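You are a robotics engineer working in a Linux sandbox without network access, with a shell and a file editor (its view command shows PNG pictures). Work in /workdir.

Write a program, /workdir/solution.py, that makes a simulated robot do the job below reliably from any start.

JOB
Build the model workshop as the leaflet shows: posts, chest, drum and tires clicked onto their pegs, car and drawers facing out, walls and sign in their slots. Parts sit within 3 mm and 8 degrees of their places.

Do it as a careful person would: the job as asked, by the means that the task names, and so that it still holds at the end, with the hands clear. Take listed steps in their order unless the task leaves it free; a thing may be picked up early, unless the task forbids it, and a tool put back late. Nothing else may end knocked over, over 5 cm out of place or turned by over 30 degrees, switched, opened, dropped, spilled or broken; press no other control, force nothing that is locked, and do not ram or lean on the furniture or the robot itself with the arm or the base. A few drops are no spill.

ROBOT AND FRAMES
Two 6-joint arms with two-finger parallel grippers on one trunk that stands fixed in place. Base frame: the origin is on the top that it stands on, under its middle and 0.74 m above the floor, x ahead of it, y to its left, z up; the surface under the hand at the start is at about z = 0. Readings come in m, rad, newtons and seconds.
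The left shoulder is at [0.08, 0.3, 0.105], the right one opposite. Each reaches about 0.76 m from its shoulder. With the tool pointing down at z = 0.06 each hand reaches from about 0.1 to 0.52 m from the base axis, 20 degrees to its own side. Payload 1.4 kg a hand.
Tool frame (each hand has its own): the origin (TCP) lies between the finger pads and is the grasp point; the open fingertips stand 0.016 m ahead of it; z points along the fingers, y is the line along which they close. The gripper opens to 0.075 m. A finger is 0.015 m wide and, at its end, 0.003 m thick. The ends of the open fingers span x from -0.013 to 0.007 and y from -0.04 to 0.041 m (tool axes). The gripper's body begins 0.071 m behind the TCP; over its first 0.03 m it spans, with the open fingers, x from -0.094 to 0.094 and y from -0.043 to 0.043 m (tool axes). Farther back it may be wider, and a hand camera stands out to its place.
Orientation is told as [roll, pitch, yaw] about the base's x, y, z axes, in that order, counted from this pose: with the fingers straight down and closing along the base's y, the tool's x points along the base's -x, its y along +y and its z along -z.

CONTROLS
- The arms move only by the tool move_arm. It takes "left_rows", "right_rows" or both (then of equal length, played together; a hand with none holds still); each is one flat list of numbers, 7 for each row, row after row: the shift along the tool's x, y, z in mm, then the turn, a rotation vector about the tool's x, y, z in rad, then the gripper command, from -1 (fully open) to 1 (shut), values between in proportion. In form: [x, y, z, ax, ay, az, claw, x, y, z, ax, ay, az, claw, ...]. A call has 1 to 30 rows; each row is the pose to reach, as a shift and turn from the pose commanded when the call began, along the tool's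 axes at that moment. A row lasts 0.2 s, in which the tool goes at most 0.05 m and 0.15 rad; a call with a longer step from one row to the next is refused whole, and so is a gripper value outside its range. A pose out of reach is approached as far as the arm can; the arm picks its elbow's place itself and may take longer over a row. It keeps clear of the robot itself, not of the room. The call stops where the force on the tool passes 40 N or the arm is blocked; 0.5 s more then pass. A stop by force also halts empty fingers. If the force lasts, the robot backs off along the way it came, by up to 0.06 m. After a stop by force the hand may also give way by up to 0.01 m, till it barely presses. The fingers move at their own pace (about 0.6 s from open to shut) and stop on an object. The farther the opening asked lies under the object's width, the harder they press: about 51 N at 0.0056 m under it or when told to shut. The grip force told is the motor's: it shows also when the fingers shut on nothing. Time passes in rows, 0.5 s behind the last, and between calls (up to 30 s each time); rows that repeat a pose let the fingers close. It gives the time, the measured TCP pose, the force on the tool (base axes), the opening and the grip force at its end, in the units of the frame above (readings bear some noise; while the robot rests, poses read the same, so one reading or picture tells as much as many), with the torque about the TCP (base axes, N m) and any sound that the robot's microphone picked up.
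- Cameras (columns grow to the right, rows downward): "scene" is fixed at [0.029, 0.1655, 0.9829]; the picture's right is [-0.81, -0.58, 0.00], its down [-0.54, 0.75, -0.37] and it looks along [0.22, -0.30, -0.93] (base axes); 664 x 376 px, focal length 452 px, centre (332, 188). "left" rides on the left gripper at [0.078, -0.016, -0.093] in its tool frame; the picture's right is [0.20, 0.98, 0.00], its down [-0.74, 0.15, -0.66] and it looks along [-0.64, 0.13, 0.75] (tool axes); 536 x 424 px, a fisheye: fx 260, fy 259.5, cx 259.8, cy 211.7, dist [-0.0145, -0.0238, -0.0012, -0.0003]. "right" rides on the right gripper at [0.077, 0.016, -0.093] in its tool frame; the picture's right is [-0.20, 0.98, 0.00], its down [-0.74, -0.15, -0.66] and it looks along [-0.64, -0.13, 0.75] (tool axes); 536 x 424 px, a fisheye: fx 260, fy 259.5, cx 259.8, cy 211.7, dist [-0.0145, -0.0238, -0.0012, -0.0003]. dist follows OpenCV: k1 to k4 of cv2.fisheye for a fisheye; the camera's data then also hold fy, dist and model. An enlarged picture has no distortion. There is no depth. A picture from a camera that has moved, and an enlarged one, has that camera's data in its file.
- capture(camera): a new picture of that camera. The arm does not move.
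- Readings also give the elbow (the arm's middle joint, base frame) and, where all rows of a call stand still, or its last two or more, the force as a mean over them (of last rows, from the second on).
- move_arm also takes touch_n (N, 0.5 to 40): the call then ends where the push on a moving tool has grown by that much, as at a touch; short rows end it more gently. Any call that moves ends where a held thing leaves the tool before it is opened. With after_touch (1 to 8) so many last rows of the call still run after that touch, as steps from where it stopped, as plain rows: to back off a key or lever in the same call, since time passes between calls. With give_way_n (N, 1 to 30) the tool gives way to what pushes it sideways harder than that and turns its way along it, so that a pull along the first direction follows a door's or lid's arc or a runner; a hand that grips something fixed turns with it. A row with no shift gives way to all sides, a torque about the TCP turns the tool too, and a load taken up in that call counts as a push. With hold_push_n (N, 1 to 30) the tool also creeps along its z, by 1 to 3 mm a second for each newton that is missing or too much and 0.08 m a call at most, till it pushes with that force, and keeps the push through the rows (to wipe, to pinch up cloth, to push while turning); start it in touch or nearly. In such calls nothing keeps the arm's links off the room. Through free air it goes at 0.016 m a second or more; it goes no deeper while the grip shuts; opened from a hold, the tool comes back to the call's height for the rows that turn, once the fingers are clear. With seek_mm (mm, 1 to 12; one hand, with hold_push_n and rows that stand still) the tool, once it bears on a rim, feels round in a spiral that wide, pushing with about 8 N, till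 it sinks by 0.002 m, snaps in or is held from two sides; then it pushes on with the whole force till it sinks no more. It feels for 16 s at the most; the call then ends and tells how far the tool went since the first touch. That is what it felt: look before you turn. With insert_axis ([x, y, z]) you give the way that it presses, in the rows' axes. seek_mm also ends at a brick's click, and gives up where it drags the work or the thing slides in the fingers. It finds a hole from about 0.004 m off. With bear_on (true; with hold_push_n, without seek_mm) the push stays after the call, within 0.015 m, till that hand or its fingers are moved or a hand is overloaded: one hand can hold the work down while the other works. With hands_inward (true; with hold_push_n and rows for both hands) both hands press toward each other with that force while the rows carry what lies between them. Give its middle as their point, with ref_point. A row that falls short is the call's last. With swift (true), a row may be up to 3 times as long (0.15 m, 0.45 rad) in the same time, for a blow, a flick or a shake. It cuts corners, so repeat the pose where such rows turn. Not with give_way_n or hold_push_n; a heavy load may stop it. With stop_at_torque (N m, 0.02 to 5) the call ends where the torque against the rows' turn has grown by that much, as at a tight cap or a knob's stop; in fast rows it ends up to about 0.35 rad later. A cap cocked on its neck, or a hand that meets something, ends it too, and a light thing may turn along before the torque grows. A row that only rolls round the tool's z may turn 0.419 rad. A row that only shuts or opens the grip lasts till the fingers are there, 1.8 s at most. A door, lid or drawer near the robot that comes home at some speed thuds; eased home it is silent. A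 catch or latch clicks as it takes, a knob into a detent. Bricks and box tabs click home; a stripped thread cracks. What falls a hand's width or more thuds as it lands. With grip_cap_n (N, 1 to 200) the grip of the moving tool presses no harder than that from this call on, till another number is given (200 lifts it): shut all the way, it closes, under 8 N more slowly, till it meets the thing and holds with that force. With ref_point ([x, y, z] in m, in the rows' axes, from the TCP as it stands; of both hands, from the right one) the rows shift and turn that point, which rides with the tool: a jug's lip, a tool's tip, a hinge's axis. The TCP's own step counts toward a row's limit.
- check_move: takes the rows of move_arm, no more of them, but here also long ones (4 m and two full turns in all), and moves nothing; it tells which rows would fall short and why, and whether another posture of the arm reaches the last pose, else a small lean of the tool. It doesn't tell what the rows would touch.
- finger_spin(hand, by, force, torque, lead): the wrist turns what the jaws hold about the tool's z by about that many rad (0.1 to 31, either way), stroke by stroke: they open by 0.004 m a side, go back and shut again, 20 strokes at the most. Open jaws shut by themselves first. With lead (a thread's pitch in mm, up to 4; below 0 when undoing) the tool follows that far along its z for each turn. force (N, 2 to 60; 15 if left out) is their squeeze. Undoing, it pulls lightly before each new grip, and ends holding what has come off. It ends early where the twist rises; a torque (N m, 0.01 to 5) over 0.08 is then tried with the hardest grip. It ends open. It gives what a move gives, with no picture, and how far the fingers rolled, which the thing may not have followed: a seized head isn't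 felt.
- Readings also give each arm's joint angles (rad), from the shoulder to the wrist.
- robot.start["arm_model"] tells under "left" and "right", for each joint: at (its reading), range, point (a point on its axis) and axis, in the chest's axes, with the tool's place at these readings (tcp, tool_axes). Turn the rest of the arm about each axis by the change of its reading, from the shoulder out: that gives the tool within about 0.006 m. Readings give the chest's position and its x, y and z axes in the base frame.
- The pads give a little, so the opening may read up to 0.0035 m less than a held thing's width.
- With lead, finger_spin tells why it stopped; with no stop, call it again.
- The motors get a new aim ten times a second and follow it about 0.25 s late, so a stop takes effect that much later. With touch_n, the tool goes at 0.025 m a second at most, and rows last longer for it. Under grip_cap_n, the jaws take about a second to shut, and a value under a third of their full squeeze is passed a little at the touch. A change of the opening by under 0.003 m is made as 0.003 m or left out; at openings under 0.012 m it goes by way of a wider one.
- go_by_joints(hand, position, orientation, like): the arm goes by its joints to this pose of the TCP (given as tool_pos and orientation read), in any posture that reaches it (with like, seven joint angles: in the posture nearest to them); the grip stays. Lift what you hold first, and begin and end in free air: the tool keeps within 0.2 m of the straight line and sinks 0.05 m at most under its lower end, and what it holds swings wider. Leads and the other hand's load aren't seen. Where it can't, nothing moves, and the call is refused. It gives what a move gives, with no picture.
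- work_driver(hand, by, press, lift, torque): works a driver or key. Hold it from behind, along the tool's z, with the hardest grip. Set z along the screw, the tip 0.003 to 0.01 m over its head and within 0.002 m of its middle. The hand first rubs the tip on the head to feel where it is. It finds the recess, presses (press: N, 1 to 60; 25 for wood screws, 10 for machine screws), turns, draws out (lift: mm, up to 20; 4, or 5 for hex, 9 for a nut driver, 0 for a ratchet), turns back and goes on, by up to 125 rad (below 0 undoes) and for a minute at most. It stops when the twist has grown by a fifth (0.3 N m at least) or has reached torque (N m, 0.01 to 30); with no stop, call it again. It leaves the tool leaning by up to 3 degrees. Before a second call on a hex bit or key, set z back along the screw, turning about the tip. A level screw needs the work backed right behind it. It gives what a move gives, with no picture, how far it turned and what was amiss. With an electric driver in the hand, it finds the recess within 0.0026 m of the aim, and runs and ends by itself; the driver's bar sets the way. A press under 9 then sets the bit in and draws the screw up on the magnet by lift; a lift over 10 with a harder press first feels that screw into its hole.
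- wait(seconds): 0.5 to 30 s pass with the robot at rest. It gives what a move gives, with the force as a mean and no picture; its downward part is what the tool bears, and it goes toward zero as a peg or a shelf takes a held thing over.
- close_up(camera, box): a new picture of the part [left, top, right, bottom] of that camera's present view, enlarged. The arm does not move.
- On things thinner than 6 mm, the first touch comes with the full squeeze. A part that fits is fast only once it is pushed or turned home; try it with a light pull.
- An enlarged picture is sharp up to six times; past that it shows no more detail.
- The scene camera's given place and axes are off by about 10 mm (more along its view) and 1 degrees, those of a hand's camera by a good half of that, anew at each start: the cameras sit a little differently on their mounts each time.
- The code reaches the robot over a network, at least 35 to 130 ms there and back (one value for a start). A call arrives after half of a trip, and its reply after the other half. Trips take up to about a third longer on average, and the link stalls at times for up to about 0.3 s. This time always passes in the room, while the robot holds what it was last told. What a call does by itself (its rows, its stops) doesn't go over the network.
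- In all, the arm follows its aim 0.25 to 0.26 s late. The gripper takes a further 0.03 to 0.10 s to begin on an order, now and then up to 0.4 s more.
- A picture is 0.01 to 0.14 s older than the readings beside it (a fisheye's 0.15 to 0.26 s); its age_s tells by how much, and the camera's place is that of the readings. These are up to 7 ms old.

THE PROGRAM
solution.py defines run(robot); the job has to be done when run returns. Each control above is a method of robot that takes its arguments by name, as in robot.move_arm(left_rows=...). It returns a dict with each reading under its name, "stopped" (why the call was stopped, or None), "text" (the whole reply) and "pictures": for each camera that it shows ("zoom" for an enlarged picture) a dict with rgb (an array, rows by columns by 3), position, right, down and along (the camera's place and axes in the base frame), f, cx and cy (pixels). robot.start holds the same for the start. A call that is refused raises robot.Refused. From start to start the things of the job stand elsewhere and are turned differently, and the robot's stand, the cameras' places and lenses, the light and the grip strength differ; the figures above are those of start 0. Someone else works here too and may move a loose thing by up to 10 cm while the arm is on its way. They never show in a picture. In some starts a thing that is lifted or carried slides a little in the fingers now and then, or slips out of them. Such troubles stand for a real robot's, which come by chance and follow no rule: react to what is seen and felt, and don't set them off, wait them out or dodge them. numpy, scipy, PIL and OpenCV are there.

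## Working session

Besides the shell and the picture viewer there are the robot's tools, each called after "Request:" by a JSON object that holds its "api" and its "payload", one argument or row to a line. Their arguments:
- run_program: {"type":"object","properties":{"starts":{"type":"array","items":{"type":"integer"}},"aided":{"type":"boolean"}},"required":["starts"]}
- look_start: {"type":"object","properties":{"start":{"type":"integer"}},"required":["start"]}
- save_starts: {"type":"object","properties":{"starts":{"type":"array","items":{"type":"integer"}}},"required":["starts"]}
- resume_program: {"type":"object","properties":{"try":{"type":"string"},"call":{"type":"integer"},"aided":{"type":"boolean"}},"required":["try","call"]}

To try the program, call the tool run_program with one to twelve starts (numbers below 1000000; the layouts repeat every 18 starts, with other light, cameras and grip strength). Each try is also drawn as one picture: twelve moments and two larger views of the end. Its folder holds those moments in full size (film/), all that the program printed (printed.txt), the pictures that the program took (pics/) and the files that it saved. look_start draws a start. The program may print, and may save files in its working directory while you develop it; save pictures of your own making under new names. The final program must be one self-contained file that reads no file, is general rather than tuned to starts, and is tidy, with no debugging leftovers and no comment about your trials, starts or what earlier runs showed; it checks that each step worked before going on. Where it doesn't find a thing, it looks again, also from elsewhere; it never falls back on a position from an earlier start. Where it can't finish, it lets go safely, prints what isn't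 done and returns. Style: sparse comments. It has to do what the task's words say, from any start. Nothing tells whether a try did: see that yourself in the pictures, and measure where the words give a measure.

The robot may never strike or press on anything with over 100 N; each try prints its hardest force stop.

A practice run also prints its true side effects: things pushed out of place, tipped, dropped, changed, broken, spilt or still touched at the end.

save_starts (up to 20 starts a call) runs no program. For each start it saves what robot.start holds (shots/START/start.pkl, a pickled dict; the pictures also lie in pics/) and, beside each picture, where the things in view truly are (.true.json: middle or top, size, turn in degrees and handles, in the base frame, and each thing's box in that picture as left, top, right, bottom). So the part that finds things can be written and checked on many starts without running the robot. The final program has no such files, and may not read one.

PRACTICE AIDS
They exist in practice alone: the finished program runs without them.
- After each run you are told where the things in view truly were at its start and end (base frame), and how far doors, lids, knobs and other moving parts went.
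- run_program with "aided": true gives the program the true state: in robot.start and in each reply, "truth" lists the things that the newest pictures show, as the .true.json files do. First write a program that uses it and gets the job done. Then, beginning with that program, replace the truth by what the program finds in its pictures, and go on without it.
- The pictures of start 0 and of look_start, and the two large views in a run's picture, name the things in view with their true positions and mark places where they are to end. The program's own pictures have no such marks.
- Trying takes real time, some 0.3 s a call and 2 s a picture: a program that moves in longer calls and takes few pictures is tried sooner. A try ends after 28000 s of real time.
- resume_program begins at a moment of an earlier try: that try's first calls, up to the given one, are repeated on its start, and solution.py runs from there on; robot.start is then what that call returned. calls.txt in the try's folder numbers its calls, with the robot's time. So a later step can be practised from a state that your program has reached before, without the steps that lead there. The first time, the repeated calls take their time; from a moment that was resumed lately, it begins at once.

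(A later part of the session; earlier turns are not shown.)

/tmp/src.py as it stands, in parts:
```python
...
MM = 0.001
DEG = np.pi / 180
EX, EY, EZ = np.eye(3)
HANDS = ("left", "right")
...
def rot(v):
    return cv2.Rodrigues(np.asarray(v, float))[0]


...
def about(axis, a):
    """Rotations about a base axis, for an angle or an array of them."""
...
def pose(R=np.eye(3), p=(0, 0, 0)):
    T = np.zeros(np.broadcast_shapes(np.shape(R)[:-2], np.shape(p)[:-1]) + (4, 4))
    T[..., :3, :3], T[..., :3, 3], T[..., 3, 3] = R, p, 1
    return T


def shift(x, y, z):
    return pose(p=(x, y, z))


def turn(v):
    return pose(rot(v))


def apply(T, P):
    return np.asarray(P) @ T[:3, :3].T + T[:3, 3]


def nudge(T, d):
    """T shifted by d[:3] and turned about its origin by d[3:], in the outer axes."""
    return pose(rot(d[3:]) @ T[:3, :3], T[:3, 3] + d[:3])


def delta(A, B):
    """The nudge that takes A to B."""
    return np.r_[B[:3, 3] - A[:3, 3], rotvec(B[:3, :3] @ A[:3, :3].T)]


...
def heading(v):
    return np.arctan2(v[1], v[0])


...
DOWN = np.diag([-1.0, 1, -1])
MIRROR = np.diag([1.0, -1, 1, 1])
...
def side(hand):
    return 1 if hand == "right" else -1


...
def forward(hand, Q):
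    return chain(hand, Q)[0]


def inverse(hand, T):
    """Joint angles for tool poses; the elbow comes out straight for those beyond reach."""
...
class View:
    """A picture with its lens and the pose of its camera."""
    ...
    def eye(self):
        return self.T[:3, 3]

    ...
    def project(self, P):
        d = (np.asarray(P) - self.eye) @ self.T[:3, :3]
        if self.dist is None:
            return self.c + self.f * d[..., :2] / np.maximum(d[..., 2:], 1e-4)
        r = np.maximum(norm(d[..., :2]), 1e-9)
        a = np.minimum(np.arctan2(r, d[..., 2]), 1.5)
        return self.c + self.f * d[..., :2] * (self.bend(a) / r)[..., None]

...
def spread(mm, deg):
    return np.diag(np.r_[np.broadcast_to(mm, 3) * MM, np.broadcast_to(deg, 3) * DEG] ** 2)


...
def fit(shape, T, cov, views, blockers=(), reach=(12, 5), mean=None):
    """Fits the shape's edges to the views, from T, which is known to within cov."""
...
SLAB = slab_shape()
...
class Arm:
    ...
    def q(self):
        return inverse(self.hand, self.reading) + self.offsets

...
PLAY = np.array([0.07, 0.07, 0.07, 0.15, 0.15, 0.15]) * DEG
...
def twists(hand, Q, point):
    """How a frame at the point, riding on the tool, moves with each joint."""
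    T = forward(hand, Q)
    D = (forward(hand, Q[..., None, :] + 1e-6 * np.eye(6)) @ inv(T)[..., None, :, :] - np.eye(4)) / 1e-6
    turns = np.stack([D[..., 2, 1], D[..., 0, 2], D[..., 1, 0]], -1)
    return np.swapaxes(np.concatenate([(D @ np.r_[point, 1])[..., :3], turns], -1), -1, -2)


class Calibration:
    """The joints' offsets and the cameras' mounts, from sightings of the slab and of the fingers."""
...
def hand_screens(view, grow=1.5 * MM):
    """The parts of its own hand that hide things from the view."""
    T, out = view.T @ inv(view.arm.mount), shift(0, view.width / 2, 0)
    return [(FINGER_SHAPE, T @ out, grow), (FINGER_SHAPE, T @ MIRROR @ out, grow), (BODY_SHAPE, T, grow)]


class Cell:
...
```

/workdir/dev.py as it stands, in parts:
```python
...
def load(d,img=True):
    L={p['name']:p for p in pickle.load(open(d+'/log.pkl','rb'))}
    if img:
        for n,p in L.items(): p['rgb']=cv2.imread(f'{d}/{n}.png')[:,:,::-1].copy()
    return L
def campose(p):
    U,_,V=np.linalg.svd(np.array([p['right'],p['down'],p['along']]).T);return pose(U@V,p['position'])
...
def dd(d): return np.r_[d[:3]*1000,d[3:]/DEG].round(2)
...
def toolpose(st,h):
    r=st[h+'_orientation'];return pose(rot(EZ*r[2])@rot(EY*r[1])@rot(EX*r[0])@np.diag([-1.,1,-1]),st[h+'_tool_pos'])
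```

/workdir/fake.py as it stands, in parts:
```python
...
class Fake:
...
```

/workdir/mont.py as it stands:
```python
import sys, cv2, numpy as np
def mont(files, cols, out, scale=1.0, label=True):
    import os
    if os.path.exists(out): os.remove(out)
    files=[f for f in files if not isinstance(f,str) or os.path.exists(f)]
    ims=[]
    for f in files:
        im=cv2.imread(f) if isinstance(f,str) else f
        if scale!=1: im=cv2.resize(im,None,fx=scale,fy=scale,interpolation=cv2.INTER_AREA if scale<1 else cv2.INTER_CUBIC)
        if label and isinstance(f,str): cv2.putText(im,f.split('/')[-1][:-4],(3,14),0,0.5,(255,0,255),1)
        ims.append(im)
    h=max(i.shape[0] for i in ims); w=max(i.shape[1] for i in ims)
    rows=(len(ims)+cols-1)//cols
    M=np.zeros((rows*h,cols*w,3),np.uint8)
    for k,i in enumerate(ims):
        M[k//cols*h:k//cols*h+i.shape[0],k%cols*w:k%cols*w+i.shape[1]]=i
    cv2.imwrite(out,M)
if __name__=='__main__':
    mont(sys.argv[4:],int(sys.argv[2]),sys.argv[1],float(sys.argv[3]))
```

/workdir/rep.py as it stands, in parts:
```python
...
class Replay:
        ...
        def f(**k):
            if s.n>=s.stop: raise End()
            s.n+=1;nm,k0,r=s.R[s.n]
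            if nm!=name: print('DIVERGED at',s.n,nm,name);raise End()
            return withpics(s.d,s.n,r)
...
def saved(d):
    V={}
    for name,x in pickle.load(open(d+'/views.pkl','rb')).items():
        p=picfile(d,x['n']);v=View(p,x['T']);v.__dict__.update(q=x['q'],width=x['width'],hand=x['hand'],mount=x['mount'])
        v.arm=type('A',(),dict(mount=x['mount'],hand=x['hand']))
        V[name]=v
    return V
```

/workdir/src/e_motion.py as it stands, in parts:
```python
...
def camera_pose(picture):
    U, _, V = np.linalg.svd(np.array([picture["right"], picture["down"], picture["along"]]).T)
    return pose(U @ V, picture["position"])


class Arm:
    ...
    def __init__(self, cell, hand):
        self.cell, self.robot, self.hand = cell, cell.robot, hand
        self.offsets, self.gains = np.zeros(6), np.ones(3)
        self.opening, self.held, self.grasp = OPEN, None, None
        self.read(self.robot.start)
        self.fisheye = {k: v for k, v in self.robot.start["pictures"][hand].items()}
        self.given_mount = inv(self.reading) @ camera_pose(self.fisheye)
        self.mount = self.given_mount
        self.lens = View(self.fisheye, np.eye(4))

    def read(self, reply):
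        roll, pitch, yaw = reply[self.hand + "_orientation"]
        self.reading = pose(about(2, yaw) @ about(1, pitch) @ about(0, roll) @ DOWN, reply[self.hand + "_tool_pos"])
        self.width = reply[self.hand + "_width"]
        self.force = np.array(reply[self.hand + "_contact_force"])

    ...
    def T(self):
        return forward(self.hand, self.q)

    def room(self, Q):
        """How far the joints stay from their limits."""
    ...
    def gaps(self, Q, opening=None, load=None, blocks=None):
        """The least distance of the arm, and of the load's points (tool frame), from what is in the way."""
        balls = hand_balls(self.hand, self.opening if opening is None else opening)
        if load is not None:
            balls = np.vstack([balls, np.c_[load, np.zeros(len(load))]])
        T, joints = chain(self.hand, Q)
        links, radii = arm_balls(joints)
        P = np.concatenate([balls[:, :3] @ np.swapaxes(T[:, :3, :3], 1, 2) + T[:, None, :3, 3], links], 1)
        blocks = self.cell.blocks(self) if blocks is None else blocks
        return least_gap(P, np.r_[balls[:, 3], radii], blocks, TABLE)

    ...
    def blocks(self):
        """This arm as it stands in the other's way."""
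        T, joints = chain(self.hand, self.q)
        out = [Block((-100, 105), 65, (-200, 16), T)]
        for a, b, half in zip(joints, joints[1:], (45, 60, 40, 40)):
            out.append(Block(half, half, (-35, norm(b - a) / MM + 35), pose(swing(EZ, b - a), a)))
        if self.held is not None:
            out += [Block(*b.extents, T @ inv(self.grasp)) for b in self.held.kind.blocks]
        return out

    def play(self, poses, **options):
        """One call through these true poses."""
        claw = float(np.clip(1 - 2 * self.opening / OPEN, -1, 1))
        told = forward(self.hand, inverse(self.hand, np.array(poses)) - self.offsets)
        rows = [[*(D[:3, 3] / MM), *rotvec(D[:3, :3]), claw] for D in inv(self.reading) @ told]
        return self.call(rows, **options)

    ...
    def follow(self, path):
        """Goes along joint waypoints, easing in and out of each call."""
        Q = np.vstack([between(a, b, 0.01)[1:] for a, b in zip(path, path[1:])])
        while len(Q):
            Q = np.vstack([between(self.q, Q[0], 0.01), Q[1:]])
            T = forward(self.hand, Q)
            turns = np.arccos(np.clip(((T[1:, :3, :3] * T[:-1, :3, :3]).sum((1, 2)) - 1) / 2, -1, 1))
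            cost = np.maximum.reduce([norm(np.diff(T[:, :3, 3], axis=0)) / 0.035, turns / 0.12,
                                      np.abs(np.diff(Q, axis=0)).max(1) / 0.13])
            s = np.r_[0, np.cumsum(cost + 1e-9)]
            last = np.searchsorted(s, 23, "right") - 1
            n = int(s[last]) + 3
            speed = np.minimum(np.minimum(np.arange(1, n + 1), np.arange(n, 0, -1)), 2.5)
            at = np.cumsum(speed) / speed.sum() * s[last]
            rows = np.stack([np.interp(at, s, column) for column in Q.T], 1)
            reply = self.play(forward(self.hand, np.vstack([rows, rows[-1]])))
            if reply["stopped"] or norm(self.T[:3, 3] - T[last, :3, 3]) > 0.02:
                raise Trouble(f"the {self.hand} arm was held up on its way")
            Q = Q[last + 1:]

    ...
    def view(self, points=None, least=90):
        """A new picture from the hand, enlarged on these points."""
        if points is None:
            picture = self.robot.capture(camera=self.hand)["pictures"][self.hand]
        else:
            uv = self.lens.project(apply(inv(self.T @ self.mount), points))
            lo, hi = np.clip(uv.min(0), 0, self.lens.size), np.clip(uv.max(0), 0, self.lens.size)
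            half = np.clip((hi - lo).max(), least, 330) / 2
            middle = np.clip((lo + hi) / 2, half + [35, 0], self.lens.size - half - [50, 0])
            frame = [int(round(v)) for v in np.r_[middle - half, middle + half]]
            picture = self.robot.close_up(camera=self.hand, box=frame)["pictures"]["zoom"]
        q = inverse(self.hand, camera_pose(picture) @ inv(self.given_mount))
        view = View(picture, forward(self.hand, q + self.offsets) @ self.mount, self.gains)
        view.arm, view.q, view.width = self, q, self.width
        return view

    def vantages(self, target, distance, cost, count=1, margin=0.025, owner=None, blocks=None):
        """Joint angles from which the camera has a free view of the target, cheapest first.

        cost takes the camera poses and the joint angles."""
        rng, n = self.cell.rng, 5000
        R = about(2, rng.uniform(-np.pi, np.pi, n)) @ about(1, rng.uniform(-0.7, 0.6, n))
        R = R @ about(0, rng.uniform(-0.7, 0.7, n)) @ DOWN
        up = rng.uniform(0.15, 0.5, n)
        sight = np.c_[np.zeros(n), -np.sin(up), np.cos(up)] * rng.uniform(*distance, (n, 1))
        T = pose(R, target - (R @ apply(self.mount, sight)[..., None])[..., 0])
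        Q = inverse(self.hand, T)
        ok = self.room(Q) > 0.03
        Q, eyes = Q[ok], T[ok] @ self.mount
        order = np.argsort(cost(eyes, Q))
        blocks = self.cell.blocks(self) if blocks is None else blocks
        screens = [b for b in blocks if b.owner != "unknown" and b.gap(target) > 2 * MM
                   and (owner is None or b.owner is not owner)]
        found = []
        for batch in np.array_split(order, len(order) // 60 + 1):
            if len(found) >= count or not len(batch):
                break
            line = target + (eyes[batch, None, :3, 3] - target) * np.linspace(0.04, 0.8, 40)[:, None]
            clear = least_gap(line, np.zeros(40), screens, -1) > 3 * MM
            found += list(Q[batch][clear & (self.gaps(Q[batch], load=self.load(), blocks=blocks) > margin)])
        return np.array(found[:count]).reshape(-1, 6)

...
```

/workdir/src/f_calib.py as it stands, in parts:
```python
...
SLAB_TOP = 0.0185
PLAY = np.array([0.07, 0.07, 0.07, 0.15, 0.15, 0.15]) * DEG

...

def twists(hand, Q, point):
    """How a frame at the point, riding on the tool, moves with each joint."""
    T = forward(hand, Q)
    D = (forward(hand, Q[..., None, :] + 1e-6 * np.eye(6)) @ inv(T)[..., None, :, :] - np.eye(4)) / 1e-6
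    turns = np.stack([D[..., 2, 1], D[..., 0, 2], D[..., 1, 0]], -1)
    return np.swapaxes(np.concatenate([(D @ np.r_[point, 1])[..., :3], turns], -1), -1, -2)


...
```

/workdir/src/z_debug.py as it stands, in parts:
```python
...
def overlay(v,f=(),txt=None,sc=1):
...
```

```bash
cd /workdir && cat > t7.py <<'E'
from dev import *
import json
D=pickle.load(open('cal2.pkl','rb'))
old=pickle.load(open('cal1.pkl','rb'))
for st in (13,0,10):
    S0=pickle.load(open(f'shots/{st}/start.pkl','rb'));GM={h:inv(toolpose(S0,h))@campose(S0['pictures'][h]) for h in HANDS}
    t=json.load(open(glob.glob(f'shots/{st}/pics/*scene*.true.json')[0]))['things'][0];T0=pose(about(2,t['yaw']*DEG),t['centre'][:2]+[0.019])
    S=[]
    for (r,n),d in old.items():
        if r==f'007_start{st}' and d['share']>0.7:
            h=d['h'];q=inverse(h,d['cam']@inv(GM[h]));J=twists(h,q,T0[:3,3])*PLAY
            S.append((h,q,inv(d['cam'])@d['Tz'],inv(np.linalg.cholesky(J@J.T+spread(0.25,0.08)))))
    D[st]=(S+(D[st][0] if st in D else []),T0,GM)
pickle.dump(D,open('cal3.pkl','wb'))
def model(h,q,e,mode):
    T=forward('right',q);sw=about(2,q[0]);p=np.cumsum(q[1:4])
    R={'none':0*sw,'base':np.eye(3),'j1':sw,'j2':sw@about(1,p[0]),'j3':sw@about(1,p[1]-np.pi/2),'j4':sw@about(1,p[2]-np.pi),'j5':sw@about(1,p[2]-np.pi)@about(0,np.pi/2-q[4])}[mode]
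    T=shift(*(R@e))@T
    return T if h=='right' else MIRROR@T@MIRROR
for run,(S,T0,GM) in D.items():
  for h in HANDS:
    X=[s for s in S if s[0]==h];o=[]
    for mode in ('none','base','j1','j2','j3','j4','j5'):
        def res(x):
            r=[W@delta(nudge(T0,x[12:18]),model(h,q+x[:6],x[18:],mode)@nudge(GM[h],x[6:12])@Y) for _,q,Y,W in X]
            return np.r_[np.ravel(r),x[:12]/Calibration.PRIOR[:12]*0.3,x[12:18]/np.r_[[0.3*MM]*3,[0.3*DEG]*3],x[18:]/0.03]
        s=least_squares(res,np.zeros(21),x_scale=0.01);o.append((2*s.cost,mode,s.x))
    b=min(o,key=lambda a:a[0]);print(run,h,len(X)*6,[(m,round(c)) for c,m,x in o])
    for c,m,x in (b,o[1]):print('    ',m,(x[:6]/DEG).round(2),dd(x[6:12]),(x[18:]*1000).round(1))
E
python3 t7.py
```

```text
0 left 150 [('none', 122), ('base', 110), ('j1', 122), ('j2', 118), ('j3', 122), ('j4', 112), ('j5', 111)]
     base [0.77 0.   0.44 0.16 0.9  0.75] [ 2.89  0.43 -7.65 -0.    0.08 -0.09] [ 5.7 -3.5 -0.1]
     base [0.77 0.   0.44 0.16 0.9  0.75] [ 2.89  0.43 -7.65 -0.    0.08 -0.09] [ 5.7 -3.5 -0.1]
0 right 150 [('none', 119), ('base', 106), ('j1', 105), ('j2', 108), ('j3', 115), ('j4', 104), ('j5', 118)]
     j4 [-1.42  0.46  0.22  0.54 -2.04  1.36] [ 3.63 -3.88  3.77 -0.04  0.32  0.26] [-0.   0.   2.4]
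     base [-1.04  0.43  0.72  0.12 -2.03  1.44] [ 3.67 -3.82  3.38 -0.04  0.31  0.26] [ 1.9 -1.8  4.2]
13 left 150 [('none', 220), ('base', 92), ('j1', 167), ('j2', 204), ('j3', 178), ('j4', 155), ('j5', 156)]
     base [ 1.09 -0.13  0.08  2.26  2.13  2.98] [ 1.66  2.42  1.11  0.03  0.37 -0.35] [12.1 -4.1 -1.7]
     base [ 1.09 -0.13  0.08  2.26  2.13  2.98] [ 1.66  2.42  1.11  0.03  0.37 -0.35] [12.1 -4.1 -1.7]
13 right 150 [('none', 378), ('base', 103), ('j1', 262), ('j2', 332), ('j3', 279), ('j4', 292), ('j5', 299)]
     base [-1.3  -0.26  0.2   2.94 -2.55 -1.54] [ 3.17  1.62  6.72  0.27  0.04 -0.17] [10.1 -0.6 -3.6]
     base [-1.3  -0.26  0.2   2.94 -2.55 -1.54] [ 3.17  1.62  6.72  0.27  0.04 -0.17] [10.1 -0.6 -3.6]
7 left 72 [('none', 118), ('base', 48), ('j1', 77), ('j2', 77), ('j3', 116), ('j4', 89), ('j5', 108)]
     base [ 0.15 -0.64 -0.73  2.04  1.23  1.8 ] [-8.82 -4.1   0.73  0.29 -0.89  0.  ] [ 4.1  0.5 -7.7]
     base [ 0.15 -0.64 -0.73  2.04  1.23  1.8 ] [-8.82 -4.1   0.73  0.29 -0.89  0.  ] [ 4.1  0.5 -7.7]
7 right 48 [('none', 243), ('base', 27), ('j1', 129), ('j2', 233), ('j3', 131), ('j4', 187), ('j5', 185)]
     base [ 0.06  0.31  0.41  4.85 -0.91 -0.48] [ 8.35 -3.06 -4.56 -0.02  0.28  0.08] [23.1 -4.5 -2.4]
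     base [ 0.06  0.31  0.41  4.85 -0.91 -0.48] [ 8.35 -3.06 -4.56 -0.02  0.28  0.08] [23.1 -4.5 -2.4]
10 left 84 [('none', 156), ('base', 62), ('j1', 89), ('j2', 140), ('j3', 96), ('j4', 101), ('j5', 107)]
     base [ 0.63 -0.01  0.16  2.42  0.34 -2.14] [-6.77  5.81  3.62  0.01 -0.51  0.04] [12.6 -3.6 -2.9]
     base [ 0.63 -0.01  0.16  2.42  0.34 -2.14] [-6.77  5.81  3.62  0.01 -0.51  0.04] [12.6 -3.6 -2.9]
10 right 78 [('none', 84), ('base', 72), ('j1', 74), ('j2', 81), ('j3', 75), ('j4', 78), ('j5', 74)]
     base [-1.21 -0.11  0.45 -0.43 -2.22 -0.52] [-4.53 -6.55  1.73  0.32  0.5   0.13] [-2.3 -0.3  1. ]
     base [-1.21 -0.11  0.45 -0.43 -2.22 -0.52] [-4.53 -6.55  1.73  0.32  0.5   0.13] [-2.3 -0.3  1. ]
```

```bash
cd /workdir && cat > t8.py <<'E'
from dev import *
D=pickle.load(open('cal3.pkl','rb'));q0=np.array([0.004,0.432,1.28,1.425,1.566,0.009])
for run,(S,T0,GM) in D.items():
  for h in HANDS:
    X=[s for s in S if s[0]==h]
    def res(x):
        r=[W@delta(nudge(T0,x[12:18]),shift(*x[18:])@forward(h,q+x[:6])@nudge(GM[h],x[6:12])@Y) for _,q,Y,W in X]
        return np.r_[np.ravel(r),x[:12]/Calibration.PRIOR[:12]*0.3,x[12:18]/np.r_[[0.3*MM]*3,[0.3*DEG]*3],x[18:]/0.03]
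    x=least_squares(res,np.zeros(21),x_scale=0.01).x
    print(run,h,dd(delta(forward(h,q0),shift(*x[18:])@forward(h,q0+x[:6]))))
E
python3 t8.py
```

```text
0 left [ 3.33  0.99 -1.62  0.91  0.59 -0.03]
0 right [-1.03 -0.88 -0.43  2.03  1.29 -2.5 ]
13 left [2.33 1.81 0.6  2.2  2.14 1.86]
13 right [-2.95 -1.78 -0.23  2.6   2.82  0.18]
7 left [-2.03  0.81  0.01  1.23  0.65  1.65]
7 right [ 1.51 -1.95 -0.81  0.9   5.57  0.5 ]
10 left [ 1.92  2.69 -1.32  0.33  2.56 -2.77]
10 right [-2.14 -1.35 -0.15  2.22 -0.12 -0.68]
```

```bash
cd /workdir && python3 - <<'E'
s=open('src/e_motion.py').read()
s=s.replace("self.offsets, self.gains = np.zeros(6), np.ones(3)","self.offsets, self.drift, self.gains = np.zeros(6), np.zeros(3), np.ones(3)")
s=s.replace('''        self.fisheye = {k: v for k, v in self.robot.start["pictures"][hand].items()}
        self.given_mount = inv(self.reading) @ camera_pose(self.fisheye)
        self.mount = self.given_mount
        self.lens = View(self.fisheye, np.eye(4))
''','''        picture = self.robot.start["pictures"][hand]
        self.mount = self.given_mount = inv(self.reading) @ camera_pose(picture)
        self.lens, self.home = View(picture, np.eye(4)), self.q
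''')
s=s.replace('''        return forward(self.hand, self.q)

''','''        return self.forward(self.q)

    def chain(self, Q):
        T, joints = chain(self.hand, Q)
        return shift(*self.drift) @ T, joints + self.drift

    def forward(self, Q):
        return self.chain(Q)[0]

    def inverse(self, T):
        return inverse(self.hand, shift(*-self.drift) @ T)

''')
s=s.replace("T, joints = chain(self.hand, Q)\n        links","T, joints = self.chain(Q)\n        links").replace("chain(self.hand, self.q)","self.chain(self.q)")
s=s.replace("told = forward(self.hand, inverse(self.hand, np.array(poses)) - self.offsets)","told = forward(self.hand, self.inverse(np.array(poses)) - self.offsets)")
s=s.replace("T = forward(self.hand, Q)\n            turns","T = self.forward(Q)\n            turns").replace("self.play(forward(self.hand, np.vstack","self.play(self.forward(np.vstack")
s=s.replace("forward(self.hand, q + self.offsets)","self.forward(q + self.offsets)").replace("Q = inverse(self.hand, T)\n        ok","Q = self.inverse(T)\n        ok")
open('src/e_motion.py','w').write(s)
s=open('src/f_calib.py').read()
a=s.index('def twists')
s=s[:a]+'''def twists(arm, Q, point):
    """How a frame at the point, riding on the tool, moves with each joint."""
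    D = (arm.forward(Q[..., None, :] + 1e-6 * np.eye(6)) @ inv(arm.forward(Q))[..., None, :, :] - np.eye(4)) / 1e-6
    turns = np.stack([D[..., 2, 1], D[..., 0, 2], D[..., 1, 0]], -1)
    return np.swapaxes(np.concatenate([(D @ np.r_[point, 1])[..., :3], turns], -1), -1, -2)


class Calibration:
    """Each arm's joint offsets, camera mount and drift, from sightings of the slab and of the fingers."""

    PRIOR = np.tile(np.r_[np.array([1.2, 0.7, 0.7, 3, 2.5, 2.5]) * DEG, [5 * MM] * 3, [0.5 * DEG] * 3, [0.03] * 3], 2)

    def __init__(self, arms):
        self.arms, self.sights, self.fingers, self.moves = arms, [], [], []
        self.x, self.slab = np.zeros(30), None

    def add_slab(self, view, found):
        J = twists(view.arm, view.q, found.T[:3, 3]) * PLAY
        weight = inv(np.linalg.cholesky(found.cov + J @ J.T + spread(0.15, 0.05)))
        self.sights.append((view.arm, view.q, inv(view.T) @ found.T, weight))
        best = self.solve(self.moves)
        if best[0] > 25 + 8 * len(self.sights):
            for k in set(range(1, len(self.sights))) - set(self.moves):
                other = self.solve(self.moves + [k])
                best = min(best, (other[0] + 30, *other[1:]), key=lambda s: s[0])
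        self.adopt(*best)

    def add_fingers(self, arm, mount):
        self.fingers.append((arm, mount))
        self.adopt(*self.solve(self.moves))

    def part(self, x, arm):
        x = x[15 * HANDS.index(arm.hand):]
        return x[:6], nudge(arm.given_mount, x[6:12]), x[12:15]

    def solve(self, moves):
        """`moves` lists the sightings before which the slab was moved."""
        epochs = np.searchsorted(sorted(moves), np.arange(len(self.sights)), "right")

        def tool(x, arm, q):
            offsets, _, drift = self.part(x, arm)
            return shift(*drift) @ forward(arm.hand, q + offsets)

        def seen(x, k):
            arm, q, X, _ = self.sights[k]
            return tool(x, arm, q) @ self.part(x, arm)[1] @ X

        firsts = [seen(self.x, k) for k in [0] + sorted(moves)]
        firsts = [pose(about(2, heading(T[:, 0])), (*T[:2, 3], SLAB_TOP)) for T in firsts]

        def misses(x):
            slabs = x[30:].reshape(-1, 6)
            out = [x[:30] / self.PRIOR, (slabs[:, 2:5] / [0.7 * MM, 0.25 * DEG, 0.25 * DEG]).ravel()]
            for arm in self.arms:
                off = (tool(x, arm, arm.home) - forward(arm.hand, arm.home))[:3, 3]
                out.append(off / [2.5 * MM, 2.5 * MM, 1.5 * MM])
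            for k, e in enumerate(epochs):
                out.append(self.sights[k][3] @ delta(nudge(firsts[e], slabs[e]), seen(x, k)))
            for arm, mount in self.fingers:
                off = delta(np.eye(4), mount @ inv(self.part(x, arm)[1]))
                out.append(off / np.repeat([0.25 * MM, 0.4 * DEG], 3))
            return np.concatenate(out)

        s = least_squares(misses, np.r_[self.x, np.zeros(6 * len(firsts))], x_scale=0.01, ftol=1e-3, max_nfev=12)
        last = np.r_[:30, len(s.x) - 6:len(s.x)]
        return 2 * s.cost, moves, s.x[:30], nudge(firsts[-1], s.x[-6:]), inv(s.jac.T @ s.jac)[np.ix_(last, last)]

    def adopt(self, misfit, moves, x, slab, cov):
        self.misfit, self.moves, self.x, self.slab, self.cov = misfit, moves, x, slab, cov
        for arm in self.arms:
            arm.offsets, arm.mount, arm.drift = self.part(x, arm)

    def doubt(self, arm, Q):
        """The covariance of the slab's pose as it would be seen from these joint angles."""
        T = arm.forward(Q)
        R, lever = T[:, :3, :3], self.slab[:3, 3] - (T @ arm.mount)[:, :3, 3]
        J = np.zeros((len(Q), 6, 36))
        k = 15 * HANDS.index(arm.hand)
        J[:, :, k:k + 6] = twists(arm, Q, self.slab[:3, 3])
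        J[:, :3, k + 6:k + 9] = J[:, 3:, k + 9:k + 12] = R
        J[:, :3, k + 9:k + 12] = np.cross(R, lever[..., None], axis=1)
        J[:, :3, k + 12:k + 15] = np.eye(3)
        J[:, :, 30:] = -np.eye(6)
        return J @ self.cov @ np.swapaxes(J, 1, 2) + spread(0.6, 0.17)
'''
open('src/f_calib.py','w').write(s)
E
cat > t9.py <<'E'
# calibrate from the 7+7 high views; check on all other views; store calibrated cells
from rep import *
from fake import Fake
D=pickle.load(open('cal3.pkl','rb'));out={}
for st in (0,13,7):
    S,T0,GM=D[st];n=len(pickle.load(open('cal2.pkl','rb'))[st][0]);new=S[-n:];f=Fake();f.start=pickle.load(open(f'shots/{st}/start.pkl','rb'))
    c=Cell(f);cal=c.calibration;A={a.hand:a for a in c.arms}
    for use in (new[:n-8],S):
        cal.sights=[(A[h],q,X,W) for h,q,X,W in use];t0=time.time();cal.adopt(*cal.solve([]))
        print(st,len(use),round(cal.misfit),dd(delta(T0,cal.slab)),round(time.time()-t0,2))
        for h in HANDS:
            a=A[h];E=np.array([dd(delta(cal.slab,a.forward(q+a.offsets)@a.mount@X)) for hh,q,X,W in S if hh==h]);print('  ',h,np.sqrt((E**2).mean(0)),np.abs(E).max(0))
            P=np.array([[0.2,0.38,0.02],[0.45,0.35,0.02],[0.4,0,0.02],[0.2,0,0.02]])*[1,-side(h),1];Q=inverse(h,pose(DOWN,P));print('      z',(a.forward(Q+a.offsets)[:,2,3]-0.02)*1000)
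    out[st]=({h:(a.offsets,a.mount,a.drift) for h,a in A.items()},cal.slab)
pickle.dump(out,open('cal4.pkl','wb'))
E
python3 t9.py
```

```text
0 14 67 [-0.05  0.01 -0.4   0.05  0.9   0.67] 0.76
   left [1.227 0.765 0.643 0.17  0.233 0.139] [2.66 1.88 2.31 0.48 0.43 0.31]
      z [ 2.563 -0.06  -1.378 -0.305]
   right [1.174 0.872 0.522 0.208 0.198 0.133] [2.61 2.06 1.1  0.51 0.49 0.29]
      z [ 0.034 -1.377 -0.947  0.187]
0 50 283 [-1.02 -0.08 -0.42  0.08  0.97  0.59] 1.21
   left [0.877 0.686 0.647 0.191 0.225 0.12 ] [2.01 1.6  2.05 0.56 0.41 0.24]
      z [ 2.743 -0.386 -1.803 -0.464]
   right [0.974 0.824 0.591 0.168 0.189 0.13 ] [2.14 2.   1.12 0.44 0.47 0.3 ]
      z [ 0.888 -1.128 -0.891  0.66 ]
13 14 58 [ 1.18 -0.54 -0.69  0.16  0.17  0.6 ] 0.87
   left [1.197 0.733 0.485 0.125 0.209 0.125] [2.92 2.02 1.45 0.38 0.53 0.31]
      z [ 2.969  1.637 -0.31  -0.653]
   right [0.972 0.916 0.76  0.177 0.193 0.114] [1.74 2.01 1.53 0.55 0.55 0.27]
      z [-2.181 -0.581  0.558 -0.1  ]
13 50 236 [ 0.5  -0.35 -0.66  0.16  0.23  0.58] 1.19
   left [0.847 0.609 0.382 0.137 0.191 0.122] [2.12 1.36 1.03 0.39 0.44 0.32]
      z [ 2.761  1.112 -0.88  -1.067]
   right [0.822 0.772 0.485 0.151 0.181 0.109] [1.73 1.6  0.96 0.54 0.51 0.23]
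      z [-1.369 -0.45   0.507  0.257]
7 12 54 [ 1.33 -1.58 -0.77 -0.17 -0.06  0.04] 0.76
   left [0.884 1.098 0.364 0.244 0.122 0.132] [2.55 2.26 0.74 0.46 0.24 0.3 ]
      z [-0.437  0.611 -0.023 -1.319]
   right [0.871 1.473 2.061 0.28  0.19  0.23 ] [1.42 2.78 4.04 0.48 0.29 0.46]
      z [ 0.801  1.468  0.745 -0.497]
7 20 137 [ 0.7  -0.18 -0.62 -0.11  0.08  0.02] 0.51
   left [0.836 0.873 0.504 0.258 0.137 0.118] [1.68 1.89 0.86 0.43 0.22 0.24]
      z [-0.009  0.504 -0.265 -1.244]
   right [1.099 0.844 1.102 0.236 0.229 0.185] [1.89 1.55 1.55 0.39 0.4  0.33]
      z [ 2.163  0.18  -1.08  -0.781]
```

```bash
cd /workdir && cat > t8.py <<'E'
from dev import *
D=pickle.load(open('cal3.pkl','rb'));q0=np.array([0.004,0.432,1.28,1.425,1.566,0.009])
def torque(q):
    def U(q):
        a=np.array([q[1],q[1]+q[2]-0.2401,q[1]+q[2]+q[3]]);z=np.cumsum(np.array([0.264,0.2522,0.074])*np.cos(a))
        return 9.81*(1.3*z[0]/2+1.0*(z[0]+z[1])/2+0.45*z[1]+0.4*z[2]+0.75*apply(forward('right',q),[-0.04,0,-0.09])[2])
    return -np.array([(U(q+1e-4*e)-U(q))/1e-4 for e in np.eye(6)])
for run,(S,T0,GM) in D.items():
  for h in HANDS:
    X=[s for s in S if s[0]==h];TQ=[torque(s[1])-torque(q0) for s in X];o=[]
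    for mode in ('-','tilt','sag','gain','all'):
        def res(x):
            r=[W@delta(nudge(T0,x[12:18]),pose(rot([x[21],x[22],0]),x[18:21])@forward(h,q+x[:6]+x[23:29]*t+x[29:35]*(q-q0))@nudge(GM[h],x[6:12])@Y) for (_,q,Y,W),t in zip(X,TQ)]
            on=lambda m:mode in(m,'all')
            return np.r_[np.ravel(r),x[:12]/Calibration.PRIOR[:12]*0.3,x[12:18]/np.r_[[0.3*MM]*3,[0.05*DEG]*2,0.3*DEG],x[18:21]/0.03,x[21:23]/(0.02 if on('tilt') else 1e-6),x[23:29]/(0.01 if on('sag') else 1e-6),x[29:]/(0.01 if on('gain') else 1e-6)]
        s=least_squares(res,np.zeros(35),x_scale=0.01,ftol=1e-3);o.append((round(2*s.cost),s.x))
    print(run,h,len(X)*6,[c for c,x in o],'tilt',(o[1][1][21:23]/DEG).round(2),'sag',(o[2][1][23:29]/DEG).round(2),'gain%',(o[3][1][29:]*100).round(2))
E
python3 t8.py
```

```text
0 left 150 [194, 104, 180, 182, 84] tilt [ 0.58 -0.52] sag [ 0.   -0.   -0.28  0.55  0.2  -0.07] gain% [-0.1  -0.08 -0.4  -0.83 -0.21 -0.04]
0 right 150 [264, 93, 234, 242, 64] tilt [-0.33 -1.09] sag [-0.    0.01  0.37  0.17 -0.56 -0.1 ] gain% [ 0.18 -0.04 -0.14 -0.59  0.61 -0.04]
13 left 150 [98, 91, 79, 80, 72] tilt [0.28 0.02] sag [-0.    0.01 -0.25  0.58  0.21  0.04] gain% [-0.22  0.15 -0.24 -0.78 -0.2  -0.05]
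13 right 150 [133, 101, 101, 107, 64] tilt [-0.45 -0.14] sag [0.   0.05 0.24 0.35 0.22 0.02] gain% [-0.2   0.49  0.3  -0.5  -0.2  -0.01]
7 left 72 [69, 43, 35, 31, 24] tilt [0.65 0.34] sag [-0.    0.07 -0.02  0.56  0.73 -0.01] gain% [-0.39  0.46 -0.19 -1.21 -0.7   0.01]
7 right 48 [47, 19, 37, 40, 16] tilt [-0.9  -0.31] sag [ 0.    0.04  0.54 -0.13  0.7  -0.02] gain% [-0.15  0.41  0.52  0.03 -0.71  0.03]
10 left 84 [114, 52, 105, 102, 47] tilt [ 1.06 -0.26] sag [0.   0.04 0.11 0.34 0.51 0.07] gain% [-0.43  0.11 -0.4  -0.82 -0.55 -0.03]
10 right 78 [92, 70, 83, 84, 61] tilt [-0.44 -0.27] sag [-0.   -0.05 -0.12  0.26  0.01  0.04] gain% [-0.12 -0.42  0.35 -0.   -0.05 -0.01]
```

```bash
cd /workdir && cat > t10.py <<'E'
from rep import *
for st in (0,13,7):
    d=f'runs/010_start{st}';V=saved(d);C,slab=pickle.load(open('cal4.pkl','rb'))[st]
    for n,v in V.items():
        if not n.startswith('slab'): continue
        off,mount,dr=C[v.hand];v.T=shift(*dr)@forward(v.hand,v.q+off)@mount;v.arm.mount=mount
        f0=v.f.copy();o=[];f=fit(SLAB,slab,spread(4,1),[v],hand_screens(v,5*MM),(20,10,5,3));T=f.T
        for e in (-2,-1,-0.5,0,0.5,1,2):
            v.f=f0*(1+e/100);f=fit(SLAB,T,spread(4,1),[v],hand_screens(v,5*MM),(8,5,3,3));c=f.contours[0];o.append(np.sqrt(np.mean(np.minimum(c.miss**2,1.0)[c.backed>0.3])))
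            if e==0:D0=f.T
            if e==1:D1=f.T
        print(st,n,np.array(o),dd(delta(D0,D1)),round(f0[0]))
E
python3 t10.py
```

```text
0 slableft0 [0.638 0.636 0.635 0.639 0.638 0.643 0.651] [ 0.1   0.64 -1.19 -0.18 -0.07 -0.04] 269
0 slableft1 [0.654 0.617 0.602 0.593 0.595 0.603 0.632] [ 0.98 -0.03 -0.66  0.05 -0.07 -0.  ] 276
0 slableft2 [0.619 0.566 0.565 0.565 0.57  0.582 0.59 ] [ 0.27 -0.66 -0.46  0.04  0.04  0.13] 238
0 slableft3 [0.564 0.535 0.516 0.511 0.518 0.544 0.577] [-0.64 -0.68 -0.26  0.15 -0.07 -0.19] 233
0 slabright0 [0.467 0.458 0.458 0.457 0.459 0.463 0.477] [ 0.43 -0.5  -1.5   0.14  0.17  0.02] 311
0 slabright1 [0.623 0.555 0.534 0.532 0.545 0.565 0.622] [ 0.35 -0.65 -0.51  0.18  0.26 -0.03] 177
0 slabright2 [0.585 0.57  0.569 0.574 0.577 0.583 0.605] [ 1.08  0.01 -0.98  0.    0.03 -0.03] 241
0 slabright3 [0.616 0.592 0.572 0.551 0.548 0.561 0.611] [-0.49  0.59 -0.29 -0.21 -0.29  0.11] 182
13 slableft0 [0.6   0.59  0.59  0.591 0.59  0.591 0.592] [ 0.13  0.68 -1.14 -0.14  0.1  -0.03] 226
13 slableft1 [0.577 0.546 0.526 0.517 0.533 0.566 0.621] [ 0.86 -0.62 -0.91  0.06 -0.01  0.04] 285
13 slableft2 [0.569 0.522 0.498 0.491 0.514 0.544 0.563] [-0.64 -0.62 -0.13  0.16 -0.19 -0.19] 168
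13 slableft3 [0.671 0.612 0.584 0.567 0.571 0.582 0.644] [ 0.71  0.28 -0.56 -0.03  0.06  0.02] 248
13 slabright0 [0.382 0.389 0.394 0.4   0.41  0.42  0.453] [ 0.4  -0.2  -1.42  0.05  0.06 -0.  ] 413
13 slabright1 [0.495 0.454 0.449 0.455 0.477 0.497 0.517] [ 0.38 -0.61 -0.69  0.08  0.03  0.14] 253
13 slabright2 [0.582 0.565 0.534 0.51  0.506 0.523 0.562] [-0.52  0.53 -0.39 -0.09 -0.03  0.17] 270
13 slabright3 [0.607 0.564 0.539 0.545 0.562 0.525 0.536] [-0.05  1.44 -0.84 -0.1   0.04  0.06] 319
7 slableft0 [0.399 0.361 0.349 0.346 0.351 0.357 0.392] [-0.47 -0.62 -1.4   0.18 -0.15  0.04] 415
7 slableft1 [0.526 0.507 0.516 0.52  0.539 0.565 0.584] [ 0.41  0.6  -0.45  0.02 -0.03  0.15] 176
7 slableft2 [0.503 0.516 0.505 0.48  0.485 0.509 0.545] [ 0.76  0.09 -0.68  0.15  0.09  0.06] 341
7 slableft3 [0.576 0.5   0.471 0.456 0.478 0.515 0.59 ] [ 0.53 -0.99 -0.65  0.02 -0.01 -0.07] 303
7 slabright0 [0.467 0.478 0.484 0.489 0.495 0.505 0.529] [ 0.32 -0.52 -1.34  0.19  0.11 -0.02] 283
7 slabright1 [0.62  0.565 0.555 0.547 0.567 0.582 0.6  ] [ 0.81  0.61 -0.57 -0.07 -0.04  0.05] 261
7 slabright2 [0.572 0.519 0.521 0.54  0.552 0.571 0.564] [ 0.61 -0.26 -0.51 -0.04  0.05 -0.13] 236
7 slabright3 [0.623 0.594 0.584 0.573 0.584 0.601 0.641] [-0.61  0.52 -0.33  0.12  0.02 -0.16] 234
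```

```bash
cd /workdir && python3 - <<'E'
s=open('src/e_motion.py').read()
s=s.replace("np.zeros(6), np.zeros(3), np.ones(3)","np.zeros(6), np.eye(4), np.ones(3)")
s=s.replace("return shift(*self.drift) @ T, joints + self.drift","return self.drift @ T, apply(self.drift, joints)").replace("shift(*-self.drift) @ T","inv(self.drift) @ T")
open('src/e_motion.py','w').write(s)
s=open('src/f_calib.py').read()
s=s.replace("[5 * MM] * 3, [0.5 * DEG] * 3, [0.03] * 3], 2)","[5 * MM] * 3, [0.5 * DEG] * 3,\n                          [0.03] * 3, np.array([0.6, 0.5, 0.1]) * DEG], 2)")
s=s.replace("np.zeros(30)","np.zeros(36)").replace("x[15 * HANDS","x[18 * HANDS").replace("x[12:15]","nudge(np.eye(4), x[12:18])").replace("shift(*drift) @","drift @")
s=s.replace("x[30:]","x[36:]").replace("x[:30]","x[:36]").replace("np.r_[:30,","np.r_[:36,").replace("(len(Q), 6, 36)","(len(Q), 6, 42)").replace("k = 15 *","k = 18 *").replace("J[:, :, 30:]","J[:, :, 36:]")
s=s.replace("        J[:, :3, k + 12:k + 15] = np.eye(3)\n","        J[:, :, k + 12:k + 18] = np.eye(6)\n        J[:, :3, k + 15:k + 18] = np.cross(np.eye(3), self.slab[:3, 3]).T\n")
s=s.replace("PLAY = np.array([0.07, 0.07, 0.07, 0.15, 0.15, 0.15])","PLAY = np.array([0.08, 0.07, 0.07, 0.17, 0.15, 0.1])")
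open('src/f_calib.py','w').write(s)
E
python3 t9.py | grep -v '   z' && cat >> rep.py <<'E'
def calviews(st):
    V=saved(f'runs/010_start{st}');C,slab=pickle.load(open('cal4.pkl','rb'))[st]
    for v in V.values():
        off,mount,dr=C[v.hand];v.T=dr@forward(v.hand,v.q+off)@mount;v.arm.mount=mount
    t=json.load(open(glob.glob(f'shots/{st}/pics/*scene*.true.json')[0]))['things']
    return V,slab,t
def bgr(v): return (np.clip(v.rgb,0,1)[:,:,::-1]*255).astype(np.uint8).copy()
def sheet(ims,cols,out='v/a.png',size=None):
    if size: ims=[cv2.resize(i,(size,int(size*i.shape[0]/i.shape[1])),interpolation=cv2.INTER_AREA) for i in ims]
    h=max(i.shape[0] for i in ims);w=max(i.shape[1] for i in ims);S=np.zeros((h*((len(ims)-1)//cols+1),w*cols,3),np.uint8)
    for k,i in enumerate(ims): S[k//cols*h:k//cols*h+i.shape[0],k%cols*w:k%cols*w+i.shape[1]]=i
    cv2.imwrite(out,S)
def ortho(v,F,xr,yr,res,grid=10):
    x,y=np.meshgrid(np.arange(*xr,res),np.arange(yr[1],yr[0],-res))
    uv=v.project(apply(F,np.stack([x,y,0*x],-1)*MM)).astype(np.float32)-0.5
    im=cv2.remap(bgr(v),uv,None,cv2.INTER_CUBIC)
    if grid:
      for g in range(-300,300,grid):
        if xr[0]<=g<xr[1]: k=int(round((g-xr[0])/res));im[::5,k]=(0,255,255);cv2.putText(im,str(g),(k+1,10),0,0.35,(255,255,0))
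        if yr[0]<g<=yr[1]: k=int(round((yr[1]-g)/res));im[k,::5]=(0,255,255);cv2.putText(im,str(g),(0,k-1),0,0.35,(255,255,0))
    return im
E
python3 - <<'E'
from rep import *
V,_,_=calviews(13);W,_,_=calviews(7)
sheet([overlay(V[n],[],n) if 0 else bgr(V[n]) for n in ['long0','long1','long2','long3','side0','side1','side2','side3','sign0','sign1','sign2','sign3']]+[bgr(W[f'tire{k}']) for k in range(4)],4,size=400)
E
```

```text
0 14 43 [ 0.69 -0.35 -0.67 -0.02  0.31  0.63] 0.7
   left [0.944 0.624 0.438 0.149 0.167 0.135] [1.94 1.52 1.51 0.5  0.46 0.3 ]
   right [1.132 0.762 0.538 0.164 0.167 0.126] [2.65 1.72 1.18 0.46 0.42 0.29]
0 50 209 [ 0.07 -0.4  -0.88 -0.03  0.29  0.58] 1.14
   left [0.741 0.611 0.311 0.153 0.144 0.115] [1.48 1.31 0.99 0.46 0.4  0.21]
   right [0.843 0.8   0.273 0.156 0.165 0.12 ] [1.75 1.93 0.65 0.41 0.38 0.28]
13 14 47 [ 1.06 -0.99 -0.79 -0.02  0.05  0.59] 1.03
   left [1.168 0.678 0.346 0.116 0.193 0.122] [2.62 1.66 1.01 0.28 0.52 0.32]
   right [0.905 0.885 0.659 0.153 0.178 0.106] [1.77 1.91 1.33 0.51 0.5  0.23]
13 50 204 [ 0.63 -0.68 -0.91 -0.01  0.06  0.6 ] 1.27
   left [0.836 0.607 0.246 0.119 0.166 0.119] [1.71 1.13 0.59 0.31 0.41 0.31]
   right [0.726 0.826 0.361 0.161 0.15  0.098] [1.64 1.77 0.7  0.52 0.42 0.21]
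7 12 41 [ 0.29  0.08 -0.93  0.16  0.04 -0.12] 0.7
   left [0.859 0.976 0.362 0.203 0.114 0.129] [2.25 1.98 0.8  0.4  0.24 0.27]
   right [0.67  0.813 0.81  0.217 0.118 0.162] [1.68 1.65 1.59 0.38 0.19 0.29]
7 20 85 [-0.17  0.35 -0.94  0.18  0.05 -0.17] 0.49
   left [0.891 0.834 0.418 0.178 0.119 0.118] [1.44 1.44 1.12 0.32 0.24 0.21]
   right [0.65  0.598 0.461 0.193 0.124 0.122] [1.29 1.14 0.85 0.38 0.23 0.2 ]
```

View /workdir/v/a.png

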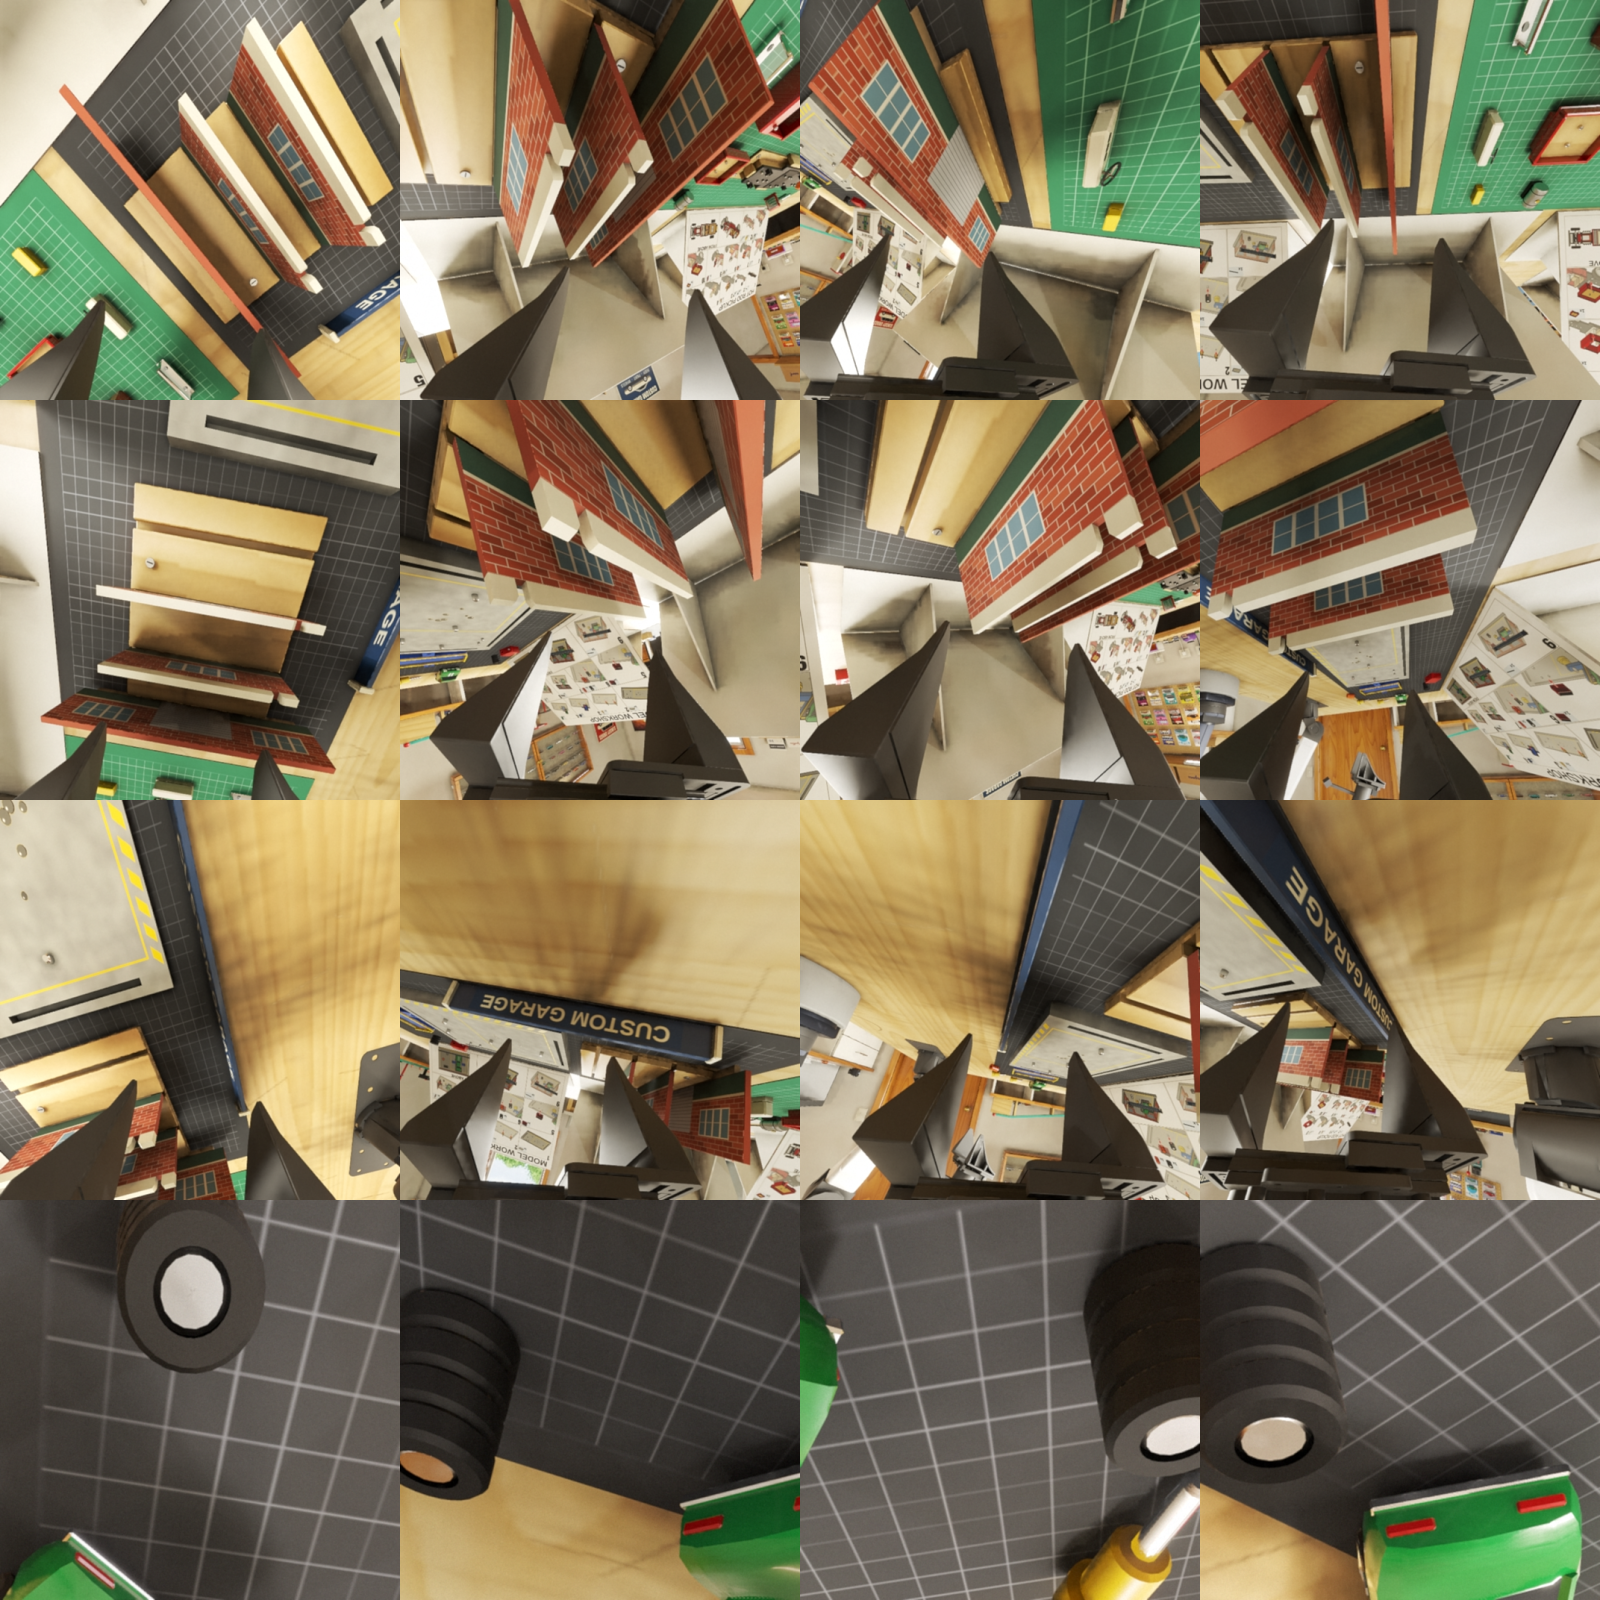

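```bash
cd /workdir && cat > t11.py <<'E'
from rep import *
def tp(t,name,k=0):
    x=[a for a in t if name in a['name']][k];return pose(about(2,x['yaw']*DEG),x['centre'][:2]+[0])
V,slab,t=calviews(13);W,_,t0=calviews(0);U,_,t7=calviews(7)
face=lambda T,y:T@shift(0,y*MM,0)@turn(EX*np.pi/2)
ims=[ortho(V['side2'],face(tp(t,'notched',1),-2.5),(-80,80),(0,105),0.2),ortho(V['side3'],face(tp(t,'notched',0),2.5),(-80,80),(0,105),0.2),
 ortho(V['side0'],tp(t,'notched',1)@shift(0,0,0.096),(-80,80),(-50,55),0.2),ortho(V['side0'],tp(t,'notched',1)@shift(0,0,0.017),(-80,80),(-75,30),0.2)]
sheet(ims,2)
ims=[ortho(V['long2'],face(tp(t,'long'),2.5),(-125,125),(0,105),0.16),ortho(V['long1'],face(tp(t,'long'),-2.5),(-125,125),(0,105),0.16)]
sheet(ims,1,'v/b.png')
E
python3 t11.py
```

```text
(no output)
```

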